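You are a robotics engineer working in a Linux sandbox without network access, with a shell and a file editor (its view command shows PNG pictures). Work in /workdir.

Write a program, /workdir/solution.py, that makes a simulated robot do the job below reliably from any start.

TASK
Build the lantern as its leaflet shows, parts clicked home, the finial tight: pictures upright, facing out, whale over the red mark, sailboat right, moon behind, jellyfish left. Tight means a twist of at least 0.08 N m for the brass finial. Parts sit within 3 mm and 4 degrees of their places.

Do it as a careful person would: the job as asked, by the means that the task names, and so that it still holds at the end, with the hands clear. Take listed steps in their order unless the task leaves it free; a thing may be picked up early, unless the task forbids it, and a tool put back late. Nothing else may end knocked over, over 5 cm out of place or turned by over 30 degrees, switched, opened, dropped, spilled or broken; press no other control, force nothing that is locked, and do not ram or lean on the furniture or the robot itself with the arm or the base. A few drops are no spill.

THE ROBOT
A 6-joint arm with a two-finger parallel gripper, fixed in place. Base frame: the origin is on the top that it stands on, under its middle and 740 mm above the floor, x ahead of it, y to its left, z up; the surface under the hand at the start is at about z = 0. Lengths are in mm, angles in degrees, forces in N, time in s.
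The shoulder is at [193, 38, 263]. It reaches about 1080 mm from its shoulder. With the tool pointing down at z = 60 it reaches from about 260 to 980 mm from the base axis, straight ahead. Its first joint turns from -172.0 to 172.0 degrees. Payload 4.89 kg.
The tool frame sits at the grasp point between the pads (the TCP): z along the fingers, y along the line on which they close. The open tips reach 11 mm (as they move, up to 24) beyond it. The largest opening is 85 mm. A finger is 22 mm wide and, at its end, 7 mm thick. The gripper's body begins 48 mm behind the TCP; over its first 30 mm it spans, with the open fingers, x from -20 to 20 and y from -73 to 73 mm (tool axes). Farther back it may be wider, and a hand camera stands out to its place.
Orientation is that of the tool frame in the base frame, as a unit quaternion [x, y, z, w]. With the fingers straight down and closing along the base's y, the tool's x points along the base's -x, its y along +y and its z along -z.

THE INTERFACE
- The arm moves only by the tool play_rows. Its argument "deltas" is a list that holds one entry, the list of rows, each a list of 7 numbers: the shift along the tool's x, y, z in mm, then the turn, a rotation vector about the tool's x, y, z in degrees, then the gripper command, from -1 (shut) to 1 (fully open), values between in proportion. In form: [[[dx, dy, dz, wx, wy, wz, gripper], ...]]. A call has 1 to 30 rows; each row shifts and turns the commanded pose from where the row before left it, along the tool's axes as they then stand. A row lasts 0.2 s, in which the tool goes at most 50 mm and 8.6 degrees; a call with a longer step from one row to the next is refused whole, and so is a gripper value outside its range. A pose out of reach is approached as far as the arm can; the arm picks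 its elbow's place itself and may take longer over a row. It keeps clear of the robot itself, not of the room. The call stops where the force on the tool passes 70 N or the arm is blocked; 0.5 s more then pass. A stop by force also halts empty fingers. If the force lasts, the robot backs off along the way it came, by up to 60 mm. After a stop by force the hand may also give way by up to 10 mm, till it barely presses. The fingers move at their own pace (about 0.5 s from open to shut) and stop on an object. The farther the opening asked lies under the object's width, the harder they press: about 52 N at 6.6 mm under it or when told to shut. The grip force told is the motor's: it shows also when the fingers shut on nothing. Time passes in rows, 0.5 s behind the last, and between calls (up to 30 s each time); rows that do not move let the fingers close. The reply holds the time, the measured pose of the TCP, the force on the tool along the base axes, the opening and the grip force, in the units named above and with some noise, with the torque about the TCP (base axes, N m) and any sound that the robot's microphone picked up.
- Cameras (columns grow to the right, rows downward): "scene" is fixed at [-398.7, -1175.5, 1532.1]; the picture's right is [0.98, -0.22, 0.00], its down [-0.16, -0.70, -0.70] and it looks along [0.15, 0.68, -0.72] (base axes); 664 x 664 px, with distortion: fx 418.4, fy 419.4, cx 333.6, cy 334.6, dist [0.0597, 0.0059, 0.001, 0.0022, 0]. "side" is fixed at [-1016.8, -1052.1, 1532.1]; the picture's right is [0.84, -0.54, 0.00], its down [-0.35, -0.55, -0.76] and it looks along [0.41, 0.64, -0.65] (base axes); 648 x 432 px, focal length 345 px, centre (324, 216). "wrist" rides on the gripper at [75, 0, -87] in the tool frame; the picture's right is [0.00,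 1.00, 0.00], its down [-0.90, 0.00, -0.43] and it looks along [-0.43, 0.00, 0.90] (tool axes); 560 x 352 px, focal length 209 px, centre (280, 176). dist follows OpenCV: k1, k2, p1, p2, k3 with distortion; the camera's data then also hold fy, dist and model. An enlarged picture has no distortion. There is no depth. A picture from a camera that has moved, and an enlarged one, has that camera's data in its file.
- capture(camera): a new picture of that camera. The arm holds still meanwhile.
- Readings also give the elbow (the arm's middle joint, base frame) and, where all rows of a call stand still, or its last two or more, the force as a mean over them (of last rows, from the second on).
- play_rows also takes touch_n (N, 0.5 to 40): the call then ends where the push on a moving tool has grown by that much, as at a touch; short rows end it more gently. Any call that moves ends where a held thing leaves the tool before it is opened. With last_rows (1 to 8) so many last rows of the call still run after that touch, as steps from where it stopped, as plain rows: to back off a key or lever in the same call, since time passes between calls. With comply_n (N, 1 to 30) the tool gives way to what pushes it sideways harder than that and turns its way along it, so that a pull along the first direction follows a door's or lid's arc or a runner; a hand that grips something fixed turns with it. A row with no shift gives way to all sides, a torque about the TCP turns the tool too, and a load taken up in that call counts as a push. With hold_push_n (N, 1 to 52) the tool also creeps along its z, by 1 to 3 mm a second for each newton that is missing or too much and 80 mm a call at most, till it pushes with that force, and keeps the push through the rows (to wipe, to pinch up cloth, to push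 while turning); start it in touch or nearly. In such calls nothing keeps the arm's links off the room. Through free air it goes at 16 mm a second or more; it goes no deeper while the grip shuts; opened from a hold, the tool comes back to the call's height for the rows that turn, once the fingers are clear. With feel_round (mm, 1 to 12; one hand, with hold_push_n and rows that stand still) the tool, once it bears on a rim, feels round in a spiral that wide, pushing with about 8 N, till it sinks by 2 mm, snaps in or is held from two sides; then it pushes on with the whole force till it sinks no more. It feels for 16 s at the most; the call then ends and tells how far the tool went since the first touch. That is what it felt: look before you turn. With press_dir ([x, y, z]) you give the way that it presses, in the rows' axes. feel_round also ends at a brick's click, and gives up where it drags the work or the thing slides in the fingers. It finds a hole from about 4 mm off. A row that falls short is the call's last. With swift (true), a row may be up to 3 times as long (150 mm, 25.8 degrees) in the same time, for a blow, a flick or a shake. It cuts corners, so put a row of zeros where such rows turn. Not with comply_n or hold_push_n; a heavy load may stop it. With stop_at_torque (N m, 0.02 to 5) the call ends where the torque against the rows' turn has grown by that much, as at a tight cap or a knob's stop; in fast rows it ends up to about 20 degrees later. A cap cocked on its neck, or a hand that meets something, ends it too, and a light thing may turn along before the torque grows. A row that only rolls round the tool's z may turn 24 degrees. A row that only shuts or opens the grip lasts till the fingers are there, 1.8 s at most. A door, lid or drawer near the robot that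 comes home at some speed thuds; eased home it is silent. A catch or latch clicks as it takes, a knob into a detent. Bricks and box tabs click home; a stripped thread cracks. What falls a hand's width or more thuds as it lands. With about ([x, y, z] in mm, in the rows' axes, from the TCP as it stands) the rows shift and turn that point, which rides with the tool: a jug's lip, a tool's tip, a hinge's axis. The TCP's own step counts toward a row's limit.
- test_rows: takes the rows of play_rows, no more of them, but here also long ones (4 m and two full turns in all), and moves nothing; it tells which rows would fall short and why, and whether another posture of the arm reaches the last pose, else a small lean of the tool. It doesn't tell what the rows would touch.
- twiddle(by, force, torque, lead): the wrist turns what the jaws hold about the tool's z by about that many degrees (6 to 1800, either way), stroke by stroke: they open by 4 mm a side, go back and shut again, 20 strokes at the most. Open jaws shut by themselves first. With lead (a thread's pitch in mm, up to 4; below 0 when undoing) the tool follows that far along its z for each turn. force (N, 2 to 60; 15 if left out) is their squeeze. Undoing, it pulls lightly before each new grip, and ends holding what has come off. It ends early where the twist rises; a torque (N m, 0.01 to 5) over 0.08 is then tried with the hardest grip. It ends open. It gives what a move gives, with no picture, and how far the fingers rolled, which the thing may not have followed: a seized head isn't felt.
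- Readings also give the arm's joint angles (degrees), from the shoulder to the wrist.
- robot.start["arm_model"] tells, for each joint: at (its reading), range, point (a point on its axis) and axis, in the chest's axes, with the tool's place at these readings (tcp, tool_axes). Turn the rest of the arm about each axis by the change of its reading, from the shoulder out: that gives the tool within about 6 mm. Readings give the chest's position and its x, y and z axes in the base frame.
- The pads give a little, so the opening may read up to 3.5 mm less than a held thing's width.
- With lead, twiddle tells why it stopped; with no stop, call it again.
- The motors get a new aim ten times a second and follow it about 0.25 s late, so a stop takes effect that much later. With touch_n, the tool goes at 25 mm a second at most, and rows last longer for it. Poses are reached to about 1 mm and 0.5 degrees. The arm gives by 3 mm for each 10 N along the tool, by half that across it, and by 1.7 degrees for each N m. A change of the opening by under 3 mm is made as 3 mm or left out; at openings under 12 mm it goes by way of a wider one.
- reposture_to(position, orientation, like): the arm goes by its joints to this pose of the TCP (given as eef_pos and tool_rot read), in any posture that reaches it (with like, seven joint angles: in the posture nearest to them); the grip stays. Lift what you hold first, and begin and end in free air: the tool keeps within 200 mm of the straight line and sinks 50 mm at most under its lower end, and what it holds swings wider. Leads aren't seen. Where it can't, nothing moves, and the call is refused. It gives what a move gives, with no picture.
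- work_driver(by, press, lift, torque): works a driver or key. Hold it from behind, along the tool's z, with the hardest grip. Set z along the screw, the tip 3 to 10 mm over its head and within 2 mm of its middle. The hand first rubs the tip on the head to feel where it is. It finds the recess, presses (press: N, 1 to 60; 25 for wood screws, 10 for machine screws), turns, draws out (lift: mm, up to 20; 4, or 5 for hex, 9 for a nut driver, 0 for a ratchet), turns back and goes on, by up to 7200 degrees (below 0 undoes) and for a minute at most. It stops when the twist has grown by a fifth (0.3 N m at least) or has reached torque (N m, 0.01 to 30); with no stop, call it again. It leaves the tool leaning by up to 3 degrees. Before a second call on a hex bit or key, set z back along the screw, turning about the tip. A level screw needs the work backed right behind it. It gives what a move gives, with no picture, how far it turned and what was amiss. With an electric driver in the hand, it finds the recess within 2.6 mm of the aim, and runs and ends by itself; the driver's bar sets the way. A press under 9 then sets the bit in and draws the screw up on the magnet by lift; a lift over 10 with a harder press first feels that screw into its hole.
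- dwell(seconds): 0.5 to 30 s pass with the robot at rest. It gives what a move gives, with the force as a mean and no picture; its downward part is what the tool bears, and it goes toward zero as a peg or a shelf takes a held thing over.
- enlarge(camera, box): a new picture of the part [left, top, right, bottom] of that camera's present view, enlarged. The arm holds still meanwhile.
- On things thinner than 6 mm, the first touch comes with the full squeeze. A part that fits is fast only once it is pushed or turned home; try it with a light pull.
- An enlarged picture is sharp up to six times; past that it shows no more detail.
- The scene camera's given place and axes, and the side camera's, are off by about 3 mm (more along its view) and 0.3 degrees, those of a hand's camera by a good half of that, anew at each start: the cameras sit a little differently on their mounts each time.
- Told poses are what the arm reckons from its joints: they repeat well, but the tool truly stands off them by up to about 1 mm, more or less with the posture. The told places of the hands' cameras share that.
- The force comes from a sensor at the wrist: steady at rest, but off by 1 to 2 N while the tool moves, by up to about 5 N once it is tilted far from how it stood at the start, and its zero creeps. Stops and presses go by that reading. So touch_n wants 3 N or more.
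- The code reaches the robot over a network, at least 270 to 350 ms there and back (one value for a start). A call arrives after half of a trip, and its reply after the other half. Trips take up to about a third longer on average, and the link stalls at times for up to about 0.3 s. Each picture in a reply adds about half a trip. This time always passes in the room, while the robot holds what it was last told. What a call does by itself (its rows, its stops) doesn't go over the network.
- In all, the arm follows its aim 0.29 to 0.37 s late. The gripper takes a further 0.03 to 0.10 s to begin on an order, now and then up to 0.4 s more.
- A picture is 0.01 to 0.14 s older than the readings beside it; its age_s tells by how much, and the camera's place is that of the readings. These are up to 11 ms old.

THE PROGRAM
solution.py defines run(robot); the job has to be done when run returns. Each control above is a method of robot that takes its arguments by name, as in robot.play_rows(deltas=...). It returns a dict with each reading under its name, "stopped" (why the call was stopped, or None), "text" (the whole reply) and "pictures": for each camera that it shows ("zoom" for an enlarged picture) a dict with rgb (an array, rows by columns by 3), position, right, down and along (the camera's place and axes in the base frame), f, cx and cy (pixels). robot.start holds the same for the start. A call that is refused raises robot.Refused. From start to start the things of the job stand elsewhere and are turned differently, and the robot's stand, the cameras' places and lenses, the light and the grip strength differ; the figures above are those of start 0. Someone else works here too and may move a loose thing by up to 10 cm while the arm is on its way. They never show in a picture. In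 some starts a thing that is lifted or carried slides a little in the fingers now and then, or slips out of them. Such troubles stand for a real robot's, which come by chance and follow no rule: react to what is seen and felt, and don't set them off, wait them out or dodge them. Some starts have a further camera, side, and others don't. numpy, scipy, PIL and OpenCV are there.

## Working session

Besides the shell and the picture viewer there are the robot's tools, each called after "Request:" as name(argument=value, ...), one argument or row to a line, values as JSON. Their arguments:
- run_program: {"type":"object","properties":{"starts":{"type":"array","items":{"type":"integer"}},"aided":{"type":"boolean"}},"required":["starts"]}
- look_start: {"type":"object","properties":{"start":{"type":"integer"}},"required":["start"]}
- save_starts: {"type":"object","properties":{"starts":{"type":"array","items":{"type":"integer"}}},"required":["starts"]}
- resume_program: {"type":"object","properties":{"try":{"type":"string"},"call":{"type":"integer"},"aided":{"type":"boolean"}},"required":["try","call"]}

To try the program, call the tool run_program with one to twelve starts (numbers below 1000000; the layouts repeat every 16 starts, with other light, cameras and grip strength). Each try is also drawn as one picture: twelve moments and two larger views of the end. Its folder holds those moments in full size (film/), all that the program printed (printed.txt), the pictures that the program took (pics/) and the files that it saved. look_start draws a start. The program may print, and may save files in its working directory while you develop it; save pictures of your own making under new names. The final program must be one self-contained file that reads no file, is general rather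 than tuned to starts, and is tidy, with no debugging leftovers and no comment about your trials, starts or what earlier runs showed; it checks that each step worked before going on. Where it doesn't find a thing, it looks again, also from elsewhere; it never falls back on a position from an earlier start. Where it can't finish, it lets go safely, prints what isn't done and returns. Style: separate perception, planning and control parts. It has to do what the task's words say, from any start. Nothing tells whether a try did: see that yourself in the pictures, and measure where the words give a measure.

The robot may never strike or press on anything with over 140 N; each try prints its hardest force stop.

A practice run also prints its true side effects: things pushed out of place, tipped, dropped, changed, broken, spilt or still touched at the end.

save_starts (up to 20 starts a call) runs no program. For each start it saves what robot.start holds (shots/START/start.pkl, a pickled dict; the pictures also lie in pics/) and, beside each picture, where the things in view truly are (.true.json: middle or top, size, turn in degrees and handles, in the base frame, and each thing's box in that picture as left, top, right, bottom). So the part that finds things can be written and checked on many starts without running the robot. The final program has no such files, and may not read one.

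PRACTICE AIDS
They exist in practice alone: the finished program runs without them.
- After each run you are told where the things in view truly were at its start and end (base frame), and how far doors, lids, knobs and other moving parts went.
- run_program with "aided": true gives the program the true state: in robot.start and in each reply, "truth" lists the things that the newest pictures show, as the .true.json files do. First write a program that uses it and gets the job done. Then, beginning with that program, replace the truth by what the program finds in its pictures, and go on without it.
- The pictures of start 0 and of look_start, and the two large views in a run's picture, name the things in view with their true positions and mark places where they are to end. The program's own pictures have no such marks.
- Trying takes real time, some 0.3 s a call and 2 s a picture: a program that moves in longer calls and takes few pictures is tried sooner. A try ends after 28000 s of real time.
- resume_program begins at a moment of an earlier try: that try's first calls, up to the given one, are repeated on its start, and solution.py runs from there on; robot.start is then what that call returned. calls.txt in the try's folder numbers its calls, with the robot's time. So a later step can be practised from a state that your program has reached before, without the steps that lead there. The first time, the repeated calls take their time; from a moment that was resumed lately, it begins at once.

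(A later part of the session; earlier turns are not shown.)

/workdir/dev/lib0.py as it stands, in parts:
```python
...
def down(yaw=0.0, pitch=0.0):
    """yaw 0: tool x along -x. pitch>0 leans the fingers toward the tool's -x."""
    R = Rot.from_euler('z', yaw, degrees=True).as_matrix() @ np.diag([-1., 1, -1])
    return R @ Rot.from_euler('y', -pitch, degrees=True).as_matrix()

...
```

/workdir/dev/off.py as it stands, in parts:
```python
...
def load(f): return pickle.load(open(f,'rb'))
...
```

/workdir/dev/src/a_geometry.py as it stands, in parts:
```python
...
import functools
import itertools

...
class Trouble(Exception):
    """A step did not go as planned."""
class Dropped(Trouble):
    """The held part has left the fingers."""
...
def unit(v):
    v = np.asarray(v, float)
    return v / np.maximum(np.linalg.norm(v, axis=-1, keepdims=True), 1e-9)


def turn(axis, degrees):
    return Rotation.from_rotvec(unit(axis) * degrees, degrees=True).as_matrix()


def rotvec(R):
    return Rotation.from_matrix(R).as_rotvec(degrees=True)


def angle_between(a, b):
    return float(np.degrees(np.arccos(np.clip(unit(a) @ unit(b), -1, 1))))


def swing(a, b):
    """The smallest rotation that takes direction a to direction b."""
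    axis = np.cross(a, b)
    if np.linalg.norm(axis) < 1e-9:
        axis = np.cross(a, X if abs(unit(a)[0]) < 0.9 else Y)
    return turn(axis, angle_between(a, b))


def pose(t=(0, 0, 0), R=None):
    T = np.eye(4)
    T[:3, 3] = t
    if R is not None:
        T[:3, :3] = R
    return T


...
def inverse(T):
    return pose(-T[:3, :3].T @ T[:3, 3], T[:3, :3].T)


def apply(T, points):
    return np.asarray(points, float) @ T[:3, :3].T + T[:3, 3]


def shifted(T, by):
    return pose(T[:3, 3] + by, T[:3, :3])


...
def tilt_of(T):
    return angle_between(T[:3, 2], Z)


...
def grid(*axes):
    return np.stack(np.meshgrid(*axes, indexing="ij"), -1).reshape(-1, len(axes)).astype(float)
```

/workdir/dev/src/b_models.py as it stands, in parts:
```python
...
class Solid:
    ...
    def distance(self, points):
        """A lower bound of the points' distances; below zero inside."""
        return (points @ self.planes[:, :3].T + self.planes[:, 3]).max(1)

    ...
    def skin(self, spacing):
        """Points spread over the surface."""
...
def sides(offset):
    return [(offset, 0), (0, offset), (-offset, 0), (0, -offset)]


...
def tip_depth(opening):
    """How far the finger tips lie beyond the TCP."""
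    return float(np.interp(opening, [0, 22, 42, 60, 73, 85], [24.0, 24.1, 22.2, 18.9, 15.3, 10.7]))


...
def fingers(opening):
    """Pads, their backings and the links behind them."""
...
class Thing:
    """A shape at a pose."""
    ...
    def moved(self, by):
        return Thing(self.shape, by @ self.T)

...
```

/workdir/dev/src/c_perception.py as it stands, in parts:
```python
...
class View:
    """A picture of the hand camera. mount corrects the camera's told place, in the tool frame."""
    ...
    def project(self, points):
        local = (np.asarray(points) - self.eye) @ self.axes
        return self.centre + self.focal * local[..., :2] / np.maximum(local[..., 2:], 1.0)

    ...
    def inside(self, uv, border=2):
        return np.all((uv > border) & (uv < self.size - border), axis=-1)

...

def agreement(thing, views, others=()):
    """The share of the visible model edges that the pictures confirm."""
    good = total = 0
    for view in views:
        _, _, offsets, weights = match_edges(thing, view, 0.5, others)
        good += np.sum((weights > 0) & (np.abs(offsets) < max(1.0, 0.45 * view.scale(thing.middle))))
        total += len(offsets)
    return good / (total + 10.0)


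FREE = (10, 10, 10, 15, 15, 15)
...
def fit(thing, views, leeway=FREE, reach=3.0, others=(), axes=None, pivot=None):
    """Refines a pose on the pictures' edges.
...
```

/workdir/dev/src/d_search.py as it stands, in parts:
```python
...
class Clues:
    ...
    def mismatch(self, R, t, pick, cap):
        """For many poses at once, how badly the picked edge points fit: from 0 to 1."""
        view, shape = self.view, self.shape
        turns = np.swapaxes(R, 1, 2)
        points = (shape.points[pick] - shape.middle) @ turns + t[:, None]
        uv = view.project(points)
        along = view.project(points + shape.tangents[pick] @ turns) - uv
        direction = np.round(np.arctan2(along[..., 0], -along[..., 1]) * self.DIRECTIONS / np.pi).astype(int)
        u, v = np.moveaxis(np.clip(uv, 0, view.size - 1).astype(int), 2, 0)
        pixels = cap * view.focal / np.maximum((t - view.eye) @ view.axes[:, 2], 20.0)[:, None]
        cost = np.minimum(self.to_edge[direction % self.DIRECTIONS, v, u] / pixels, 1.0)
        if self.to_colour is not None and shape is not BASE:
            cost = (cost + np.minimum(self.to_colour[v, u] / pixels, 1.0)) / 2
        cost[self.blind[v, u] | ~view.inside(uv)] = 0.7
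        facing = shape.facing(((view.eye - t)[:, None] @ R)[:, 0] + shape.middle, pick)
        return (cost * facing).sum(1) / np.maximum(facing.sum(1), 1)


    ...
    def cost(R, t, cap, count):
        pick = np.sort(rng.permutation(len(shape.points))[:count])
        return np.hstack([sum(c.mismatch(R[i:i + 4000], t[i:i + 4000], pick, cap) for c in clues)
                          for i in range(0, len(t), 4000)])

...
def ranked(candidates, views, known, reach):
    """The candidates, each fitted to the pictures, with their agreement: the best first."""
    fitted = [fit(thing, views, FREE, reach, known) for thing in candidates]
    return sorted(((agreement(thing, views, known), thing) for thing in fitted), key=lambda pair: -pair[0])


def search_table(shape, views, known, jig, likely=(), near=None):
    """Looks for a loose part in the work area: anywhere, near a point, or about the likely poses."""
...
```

```bash
cd /workdir/dev/src; python3 - <<'E'
s=open('d_search.py').read()
s=s.replace('''how badly the picked edge points fit: from 0 to 1."""''','''how badly the picked edge points fit: below zero where they do."""''')
s=s.replace('''        cost[self.blind[v, u] | ~view.inside(uv)] = 0.7
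        facing = shape.facing(((view.eye - t)[:, None] @ R)[:, 0] + shape.middle, pick)
        return (cost * facing).sum(1) / np.maximum(facing.sum(1), 1)
''','''        facing = shape.facing(((view.eye - t)[:, None] @ R)[:, 0] + shape.middle, pick)
        return ((cost - 0.6) * (facing & view.inside(uv) & ~self.blind[v, u])).mean(1)
''')
s=s.replace('''    fitted = [fit(thing, views, FREE, reach, known) for thing in candidates]
    return sorted(((agreement(thing, views, known), thing) for thing in fitted), key=lambda pair: -pair[0])
''','''    fitted = [fit(thing, views, FREE, reach, known) for thing in candidates]
    counts = [confirmed_edges(thing, views, known) for thing in fitted]
    order = np.argsort([0.5 * total - good for good, total in counts])
    return [(counts[i][0] / (counts[i][1] + 10.0), fitted[i]) for i in order]
''')
open('d_search.py','w').write(s)
s=open('c_perception.py').read()
s=s.replace('''def agreement(thing, views, others=()):
    """The share of the visible model edges that the pictures confirm."""
''','''def confirmed_edges(thing, views, others):
    """How many of the model's edge points the pictures confirm, and how many they could show."""
''').replace('''    return good / (total + 10.0)
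''','''    return good, total


def agreement(thing, views, others=()):
    good, total = confirmed_edges(thing, views, others)
    return good / (total + 10.0)
''')
open('c_perception.py','w').write(s)
E
cat > f_planning.py <<'E'


# ----------------------------------------------------------------------------
# Planning
# ----------------------------------------------------------------------------

COLUMN = np.array([60.0, 0.0, 263.0])   # the first joint's axis, at the shoulder's height
WRIST_OFFSET, TOOL_LENGTH = 134.0, 242.0
MAX_LEAN = 68.0         # of the tool, from straight down
STAND_OFF = 45.0        # from where the hand comes in to a grip, along its fingers


def pointing_down(yaw):
    """At yaw 0 the camera is on the -x side of the hand."""
    return turn(Z, yaw) @ np.diag([-1.0, 1.0, -1.0])


def lean_of(tool):
    return angle_between(tool[:3, 2], -Z)


def wrist_of(position, along):
    """The wrist's centre, the elbow's axis and the direction of the last link but one."""
    centre = position - TOOL_LENGTH * along
    dx, dy = centre[:2] - COLUMN[:2]
    bearing = np.arctan2(dy, dx) - np.arcsin(min(1.0, WRIST_OFFSET / np.hypot(dx, dy)))
    axis = np.array([-np.sin(bearing), np.cos(bearing), 0.0])
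    return centre, axis, unit(np.cross(along, axis))


def roll_of(tool):
    """The angle of the arm's last joint."""
    link = wrist_of(tool[:3, 3], tool[:3, 2])[2]
    return float(np.degrees(np.arctan2(link @ tool[:3, 1], -link @ tool[:3, 0])))


def arm_allows(tool, relief):
    """Whether the joints can take this pose with the wrist's links clear of the things."""
    centre, axis, link = wrist_of(tool[:3, 3], tool[:3, 2])
    joints = np.array([centre - 100 * link - k * axis for k in (-50, 0, 65, 130, 180)])
    belly = (joints[:, None] + grid((-40, 0, 40), (-40, 0, 40), (-60,))).reshape(-1, 3)
    return (abs(roll_of(tool)) < 172 and abs(tool[:3, 2] @ axis) < 0.85 and lean_of(tool) < MAX_LEAN
            and 200 < np.linalg.norm(centre - 100 * link - WRIST_OFFSET * axis - COLUMN) < 810
            and relief.lack(belly, "wide") < 0)


def line(start, goal, step):
    """Poses along a straight way. The last joint turns evenly, and so never through its stop."""
    lean = rotvec(swing(start[:3, 2], goal[:3, 2]))
    first, last = roll_of(start), roll_of(goal)
    count = max(1, int(np.ceil(np.linalg.norm(goal[:3, 3] - start[:3, 3]) / step)))
    while True:
        poses = [start]
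        for share in np.arange(1, count + 1) / count:
            position = start[:3, 3] + share * (goal[:3, 3] - start[:3, 3])
            along = turn(lean, share * np.linalg.norm(lean)) @ start[:3, 2]
            x = -turn(along, first + share * (last - first)) @ wrist_of(position, along)[2]
            poses.append(pose(position, np.c_[x, np.cross(along, x), along]))
        largest = max(np.linalg.norm(rotvec(a[:3, :3].T @ b[:3, :3])) for a, b in zip(poses, poses[1:]))
        if largest < 8.3:
            return poses[1:]
        count = int(count * largest / 8.3) + 1


WRIST_SKIN = np.vstack([solid.skin(14.0) for solid in WRIST])


@functools.lru_cache(maxsize=None)
def finger_skin(opening):
    return np.vstack([solid.skin(3.0) for solid in fingers(opening)[:4]] + [s.skin(6.0) for s in fingers(opening)[4:]])


def headroom_lacking(tool, relief, opening, load=None):
    """How far the hand with its load has to rise to be well clear of everything."""
    points = [WRIST_SKIN, finger_skin(round(opening))]
    if load is not None:
        points.append(apply(load.T, load.shape.skin))
    return relief.lack(apply(tool, np.vstack(points)), "wide") + 12.0


def route(start, goal, relief, openings, load=None):
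    """Corners of a way: up as far as the things in between call for, across, and down."""
    def at_height(tool, z):
        return shifted(tool, (z - tool[2, 3]) * Z)

    level = max(headroom_lacking(tool, relief, opening, load) for opening in openings
                for tool in [at_height(start, 0)] + line(at_height(start, 0), at_height(goal, 0), 12.0))
    return [at_height(start, max(level, start[2, 3])), at_height(goal, max(level, goal[2, 3])), goal]


def viewpoint(target, distance, yaw, aside=0.0, ahead=12.0):
    """The tool pose from which the camera sees the target ahead of its nadir and to its side."""
    R = pointing_down(yaw)
    sight = unit([-np.tan(np.radians(ahead)), np.tan(np.radians(aside)), 1.0])
    return pose(target - R @ (CAMERA + distance * sight), R)


def easy_yaw(point, yaw, period):
    """Of the yaws that differ by the period, the one that suits the wrist and keeps the camera off the leaflet."""
    def effort(option):
        roll = roll_of(pose(point, pointing_down(option)))
        return abs(roll + 50) + 1000 * (abs(roll) > 160)
    return min(yaw + np.arange(0, 360, period), key=effort)


class Pinch:
    """Two opposite faces of a part that the pads can take.

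    centre lies between them, axis is their normal and face their half width and height.
    The tips may reach as far as depth beyond the centre.
    """

    def __init__(self, centre, axis, width, face, depth, final=True):
        self.centre, self.axis, self.width, self.depth, self.final = np.array(centre), axis, width, depth, final
        spread = grid(np.linspace(-face[0], face[0], 5), np.arange(-face[1], face[1] + 0.1))
        self.face = self.centre + spread[:, :1] * np.cross(Z, axis) + spread[:, 1:] * Z
        self.cell = 2 * face[0] / 5

    def grip(self, lean, depth):
        """The tool's pose in the part's frame. At a lean of 0 the fingers come from the part's top."""
        along = turn(self.axis, lean) @ -Z
        return pose(self.centre + (depth - tip_depth(self.width)) * along,
                    np.c_[np.cross(self.axis, along), self.axis, along])

    def area(self, grip):
        """How much of a face the pad covers."""
        x, _, z = apply(inverse(grip), self.face).T
        tip = tip_depth(self.width)
        return self.cell * np.sum((np.abs(x) < 11) & (z < tip) & (z > tip - 36))


def directions(count):
    return [turn(Z, 360 * k / count) @ X for k in range(count)]


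PINCHES = {
    PUCK: [Pinch((0, 0, 10), axis, 42, (2, 9), -0.6) for axis in directions(ROUND)]
    + [Pinch((0, 0, 10), axis, 42, (2, 9), 9, False) for axis in directions(ROUND)],
    POST: [Pinch((0, 0, 82), axis, 14, (7, 14), 10) for axis in directions(4)]
    + [Pinch((0, 0, z), axis, 14, (7, 20), 10, False) for axis in directions(4) for z in (55, 30)],
    PANEL: [Pinch((0, 0, 75), axis, 3, (20, 13), 10) for axis in (X, -X)]
    + [Pinch((0, 0, z), axis, PANEL_WIDTH, (1.5, 26), 10, False) for axis in (Y, -Y) for z in (60, 30)],
    FRAME: [Pinch((x, y, 4.5), sign * unit((x, y, 0)), FRAME_BAR, (20, 4.5), 9)
            for x, y in sides(54 - FRAME_BAR / 2) for sign in (1, -1)],
    ROOF: [Pinch((0, 0, 44), axis, 26, (13, 7), 5.5) for axis in directions(4)],
    FINIAL: [Pinch((0, 0, 10), axis, 22, (2, 4.5), 7) for axis in directions(ROUND)],
}
LEAST_AREA = {PUCK: 20, POST: 70, PANEL: 3, FRAME: 110, ROOF: 180, FINIAL: 18}


def levelled(part):
    """The same part; if it is round, with its y axis made level."""
    if part.shape.fold != ROUND:
        return part
    z = part.T[:3, 2]
    y = unit(np.cross(Z, z)) if 4 < tilt_of(part.T) < 176 else unit(np.cross(z, X))
    return Thing(part.shape, pose(part.T[:3, 3], np.c_[np.cross(y, z), y, z]))


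class Transfer:
    """A way to take a part and put it somewhere: the grip, and the openings before and after."""

    def __init__(self, part, target, grip, width, opening, release):
        self.part, self.target, self.grip = part, target, grip
        self.width, self.opening, self.release = width, opening, release

    @property
    def pick(self):
        return self.part.T @ self.grip

    @property
    def place(self):
        return self.target @ self.grip


def stood_off(tool, distance=STAND_OFF):
    return tool @ pose((0, 0, -distance))


def widest_opening(tool, width, gaps, relief):
    """The widest opening with which the hand can come to this pose, or None."""
    for gap in gaps:
        opening = min(85, round(width + gap))
        if all(relief.lack(apply(stood_off(tool, back), finger_skin(opening))) < 0.2
               and relief.lack(apply(stood_off(tool, back), WRIST_SKIN), "wide") < -2 for back in (0, 15, 30, 45)):
            return opening
    return None


def plan_grip(part, target, pinch, lean, relief):
    """The deepest grip of this kind that is clear at both ends, or None."""
    grip = pinch.grip(lean, pinch.depth)
    if not all(arm_allows(T @ grip, relief) for T in (part.T, target)):
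        return None
    spare = 0.2 if part.shape is PANEL else 0.8
    tips = np.vstack([finger_skin(min(85, round(pinch.width + gap))) for gap in (0, 8)])
    tips = tips[tips[:, 2] > tip_depth(pinch.width) - 25]
    for _ in range(4):
        lack = max((relief.lack(apply(T @ grip, tips)) + spare) / -(T @ grip)[2, 2] for T in (part.T, target))
        if lack < 0.1:
            break
        grip = stood_off(grip, lack)
    own = apply(inverse(grip), part.shape.skin)
    if (lack > 0.1 or pinch.area(grip) < LEAST_AREA[part.shape]
            or any(solid.distance(own).min() < 1 for solid in fingers(round(pinch.width))[4:] + WRIST)):
        return None
    opening = widest_opening(part.T @ grip, pinch.width, (18, 13, 8), relief)
    release = opening and widest_opening(target @ grip, pinch.width, (13, 8), relief)
    return release and Transfer(part, target, grip, pinch.width, opening, release)


def plan_transfers(part, targets, relief, final):
    """Yields workable transfers to any of the targets, the easiest first.

    A final one puts the part into the lantern, and so takes it squarely from its top.
    """
    part, options = levelled(part), []
    for pinch in PINCHES[part.shape]:
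        if (final and not pinch.final) or abs((part.T[:3, :3] @ pinch.axis)[2]) > 0.62:
            continue
        for lean in [0] if final else range(-180, 180, 12):
            grip = pinch.grip(lean, pinch.depth)
            pick = part.T @ grip
            if lean_of(pick) > MAX_LEAN:
                continue
            effort = lean_of(pick) ** 2 / 40 + 150 * abs(pick[2, 1]) + 0.1 * abs(roll_of(pick) + 50)
            effort += 0.5 * abs(pinch.centre[2] - PINCHES[part.shape][0].centre[2])
            for rank, target in enumerate(targets):
                place = target @ grip
                if place[2, 2] < -np.cos(np.radians(MAX_LEAN)) and abs(place[2, 1]) < 0.1:
                    spin = np.degrees(np.arccos(np.clip(pick[:3, 1] @ place[:3, 1], -1, 1)))
                    way = np.linalg.norm(pick[:3, 3] - place[:3, 3])
                    options.append((effort + lean_of(place) ** 2 / 40 + 0.15 * spin + 0.03 * way, rank, pinch, lean))
    options.sort(key=lambda option: option[0])
    for _, rank, pinch, lean in options[:4000]:
        transfer = plan_grip(part, targets[rank], pinch, lean, relief)
        if transfer:
            yield transfer


def free_spots(shape, relief, jig, near, count=3):
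    """Level places with room for the part and the fingers, near a point and apart from each other."""
    size = 2 * int(max(0.85 * shape.radius + 6, 24)) + 1
    kernel = np.ones((size, size), np.uint8)
    high, low = cv2.dilate(relief.exact, kernel), cv2.erode(relief.exact, kernel)
    crowd = cv2.dilate(relief.exact, np.ones((size + 70, size + 70), np.uint8))
    spots = apply(jig.T, grid(np.arange(-140, 141, 10), np.arange(-390, 281, 10), [0]))
    x, y = np.round(spots[:, :2] - relief.origin).astype(int).T
    spots[:, 2] = high[x, y]
    effort = np.linalg.norm(spots - near, axis=1) + 2 * crowd[x, y]
    usable = (high[x, y] - low[x, y] < 0.5) & (high[x, y] < jig.T[2, 3] + 1)
    chosen = []
    for spot in spots[usable][np.argsort(effort[usable])]:
        if len(chosen) < count and all(np.linalg.norm(spot - other) > 70 for other in chosen):
            chosen.append(spot)
    return chosen


def resting_at(shape, spot, tilt):
    """Poses in which the shape rests at the spot with that tilt, turned all ways."""
    poses = []
    for yaw in range(0, 360, 30):
        R = turn(Z, yaw) @ turn(Y, tilt)
        below = (shape.corners @ R.T)[:, 2].min()
        poses.append(pose(spot - (R @ shape.middle) * (1, 1, 0) - below * Z, R))
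    return poses
E
cat > g_control.py <<'E'


# ----------------------------------------------------------------------------
# Control
# ----------------------------------------------------------------------------

class Hand:
    """Moves, grips and looks. Every move starts from the measured pose."""

    def __init__(self, robot):
        self.robot = robot
        self.order = 85.0           # the opening asked of the fingers
        self.load = None            # the held part, in the tool frame
        self.width = 0.0            # its width between the pads
        self.mount = np.eye(4)
        self.clicks = 0
        self.read(robot.start)
        self.lens = View(robot.start["pictures"]["wrist"], self.pose, self.opening, self.mount)

    def read(self, reply):
        self.reply = reply
        self.pose = pose(reply["eef_pos"], Rotation.from_quat(reply["tool_rot"]).as_matrix())
        self.force, self.opening = np.array(reply["ft_force"], float), reply["opening"]
        self.clicks += bool(re.search(r"heard:.*(snap|click)", reply["text"]))
        note_reply(self)  # DEV
        if self.load is not None and ("left the tool" in (reply["stopped"] or "") or self.opening < 0.5 * self.width):
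            place, self.load = self.load.moved(self.pose), None
            raise Dropped(place)

    def rows(self, poses):
        steps = [inverse(a) @ b for a, b in zip([self.pose] + poses, poses)]
        order = np.clip(self.order / 42.5 - 1, -1, 1)
        return [[float(v) for v in (*step[:3, 3], *rotvec(step[:3, :3]), order)] for step in steps]

    def play(self, poses, **options):
        """Runs through the poses. Returns whether the arm was stopped on its way."""
        rows = self.rows(poses)
        for first in range(0, len(rows), 30):
            self.read(self.robot.play_rows(deltas=[rows[first:first + 30]], **options))
            if self.reply["stopped"] or "out of reach" in self.reply["text"]:
                return True
        return False

    def way(self, corners, step):
        poses = []
        for start, goal in zip([self.pose] + corners, corners):
            if np.abs(start - goal).max() > 0.003:
                poses += poses[-1:] * 2 + line(start, goal, step)
        return poses

    def can_reach(self, corners):
        """Asks the robot whether the straight ways through these poses are in reach."""
        poses = self.way(corners, 50.0)
        stride = len(poses) // 29 + 1
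        try:
            rows = self.rows(poses[::-stride][::-1])
            return not rows or "would fall short" not in self.robot.test_rows(deltas=[rows])["text"]
        except self.robot.Refused:
            return False

    def move(self, *corners, step=None):
        """A move through free air."""
        step = step or (40.0 if self.load is None else 22.0)
        if self.play(self.way(list(corners), step)):
            raise Trouble("a move fell short: " + (self.reply["stopped"] or "out of reach"))

    def settle(self, goal):
        """Corrects the last fractions of a millimetre."""
        for _ in range(4):
            error = inverse(self.pose) @ goal
            if np.linalg.norm(error[:2, 3]) < 0.3 and np.linalg.norm(rotvec(error[:3, :3])) < 0.25:
                break
            self.move(goal)

    def feel_to(self, goal, force, step=2.5):
        """Goes toward the goal until it meets something. Returns how far it stayed short."""
        way = goal[:3, 3] - self.pose[:3, 3]
        self.play(line(self.pose, goal, step), touch_n=force)
        return float((goal[:3, 3] - self.pose[:3, 3]) @ unit(way))

    def nudge(self, by):
        self.play([shifted(self.pose, by)])

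    def press(self, way, limit, zero):
        """Pushes along the way, giving way sideways, until a click or the limit. Returns whether it clicked."""
        clicks, inward = self.clicks, unit((COLUMN - self.pose[:3, 3]) * (1, 1, 0))
        for _ in range(18):
            force = self.force - zero
            push = -force @ way
            if self.clicks > clicks or push > limit or self.reply["stopped"] and push > limit - 15:
                break
            depth = np.clip(0.3 * (limit + 2 - push), 1.0, 3.0)
            self.nudge(depth * way + 0.12 * (force + push * way) + 0.15 * depth * inward * (push > 5))
        self.relax(zero)
        return self.clicks > clicks

    def relax(self, zero):
        """Gives way until the tool hardly bears on anything."""
        for _ in range(5):
            force = self.pose[:3, :3].T @ (self.force - zero)
            if np.linalg.norm(force) < 4:
                break
            self.nudge(self.pose[:3, :3] @ (force * (0.13, 0.13, 0.27)))

    def grip(self, opening):
        self.order = opening
        self.play([self.pose])

    def let_go(self, opening):
        self.load = None
        self.grip(opening)

    def look(self, points=None):
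        """A picture of the hand camera, enlarged around the points if any are given."""
        if points is None:
            self.read(self.robot.capture(camera="wrist"))
            return View(self.reply["pictures"]["wrist"], self.pose, self.opening, self.mount)
        full = self.lens.size
        uv = np.clip(self.lens.project(apply(self.lens.tool @ inverse(self.pose), points)), 0, full)
        size = full * np.clip(np.max(np.ptp(uv, axis=0) / full), 0.17, 1.0)
        corner = np.clip((uv.min(0) + uv.max(0) - size) / 2, 0, full - size)
        self.read(self.robot.enlarge(camera="wrist", box=[int(round(v)) for v in (*corner, *(corner + size))]))
        return View(self.reply["pictures"]["zoom"], self.pose, self.opening, self.mount)
E
sed -i 's/^import itertools$/import itertools\nimport re/' a_geometry.py; cd ..; grep -h -o "out of reach[^']*" ../runs/*/log.txt ../runs/*/printed.txt | head -5; grep -h "short" ../runs/*/log.txt ../runs/*/printed.txt | head -8 | cut -c1-400
```

```text
out of reach, approached as far as the arm can: row 2 (row 2: the arm would meet the robot
out of reach, approached as far as the arm can: row 1 (row 1: the arm would meet the robot
out of reach, approached as far as the arm can: row 1 (row 1: the arm would meet the robot
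out of reach, approached as far as the arm can: row 11 (row 11: joint 6 at its end (1 is at the shoulder); short by 1.0 mm and 6.0 degrees)
out of reach, approached as far as the arm can: row 1 (row 1: joint 6 at its end (1 is at the shoulder); short by 22.0 mm and 1.0 degrees)
  !! play_rows 1.3 [-199.1, -750.6, 272.0] [-0.1, -0.3, -1.1] 85.3 None ["out of reach, approached as far as the arm can: row 2 (row 2: the arm would meet the robot's body; short by 31.0 mm and 0.0 degrees)"]
  !! play_rows 3.0 [-199.1, -750.5, 271.7] [-0.1, -0.3, -0.9] 85.3 None ["out of reach, approached as far as the arm can: row 1 (row 1: the arm would meet the robot's body; short by 39.0 mm and 0.0 degrees)"]
  !! play_rows 5.9 [-199.1, -750.5, 271.7] [-0.4, 0.2, -1.0] 85.3 None ["out of reach, approached as far as the arm can: row 1 (row 1: the arm would meet the robot's body; short by 21.0 mm and 0.0 degrees)"]
  !! play_rows 293.8 [235.2, -466.9, 189.1] [1.1, 0.2, 1.3] 20.1 None ['out of reach, approached as far as the arm can: row 11 (row 11: joint 6 at its end (1 is at the shoulder); short by 1.0 mm and 6.0 degrees)']
  !! play_rows 295.6 [239.3, -459.1, 189.0] [0.9, -0.3, 1.4] 36.0 None ['out of reach, approached as far as the arm can: row 1 (row 1: joint 6 at its end (1 is at the shoulder); short by 22.0 mm and 1.0 degrees)']
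  !! play_rows 298.4 [250.6, -471.3, 106.1] [-1.0, 0.9, 8.4] 38.4 None ['out of reach, approached as far as the arm can: row 1 (row 1: joint 6 at its end (1 is at the shoulder); short by 24.0 mm and 0.0 degrees)']
  !! play_rows 299.6 [257.4, -487.0, 107.9] [-10.2, 8.6, 13.4] 35.3 None ['out of reach, approached as far as the arm can: row 1 (row 1: joint 6 at its end (1 is at the shoulder); short by 12.0 mm and 1.0 degrees)']
  !! play_rows 300.8 [261.6, -496.7, 112.2] [-18.2, 15.2, 24.4] 34.7 None ['out of reach, approached as far as the arm can: row 1 (row 1: joint 6 at its end (1 is at the shoulder); short by 25.0 mm and 0.0 degrees)']
```

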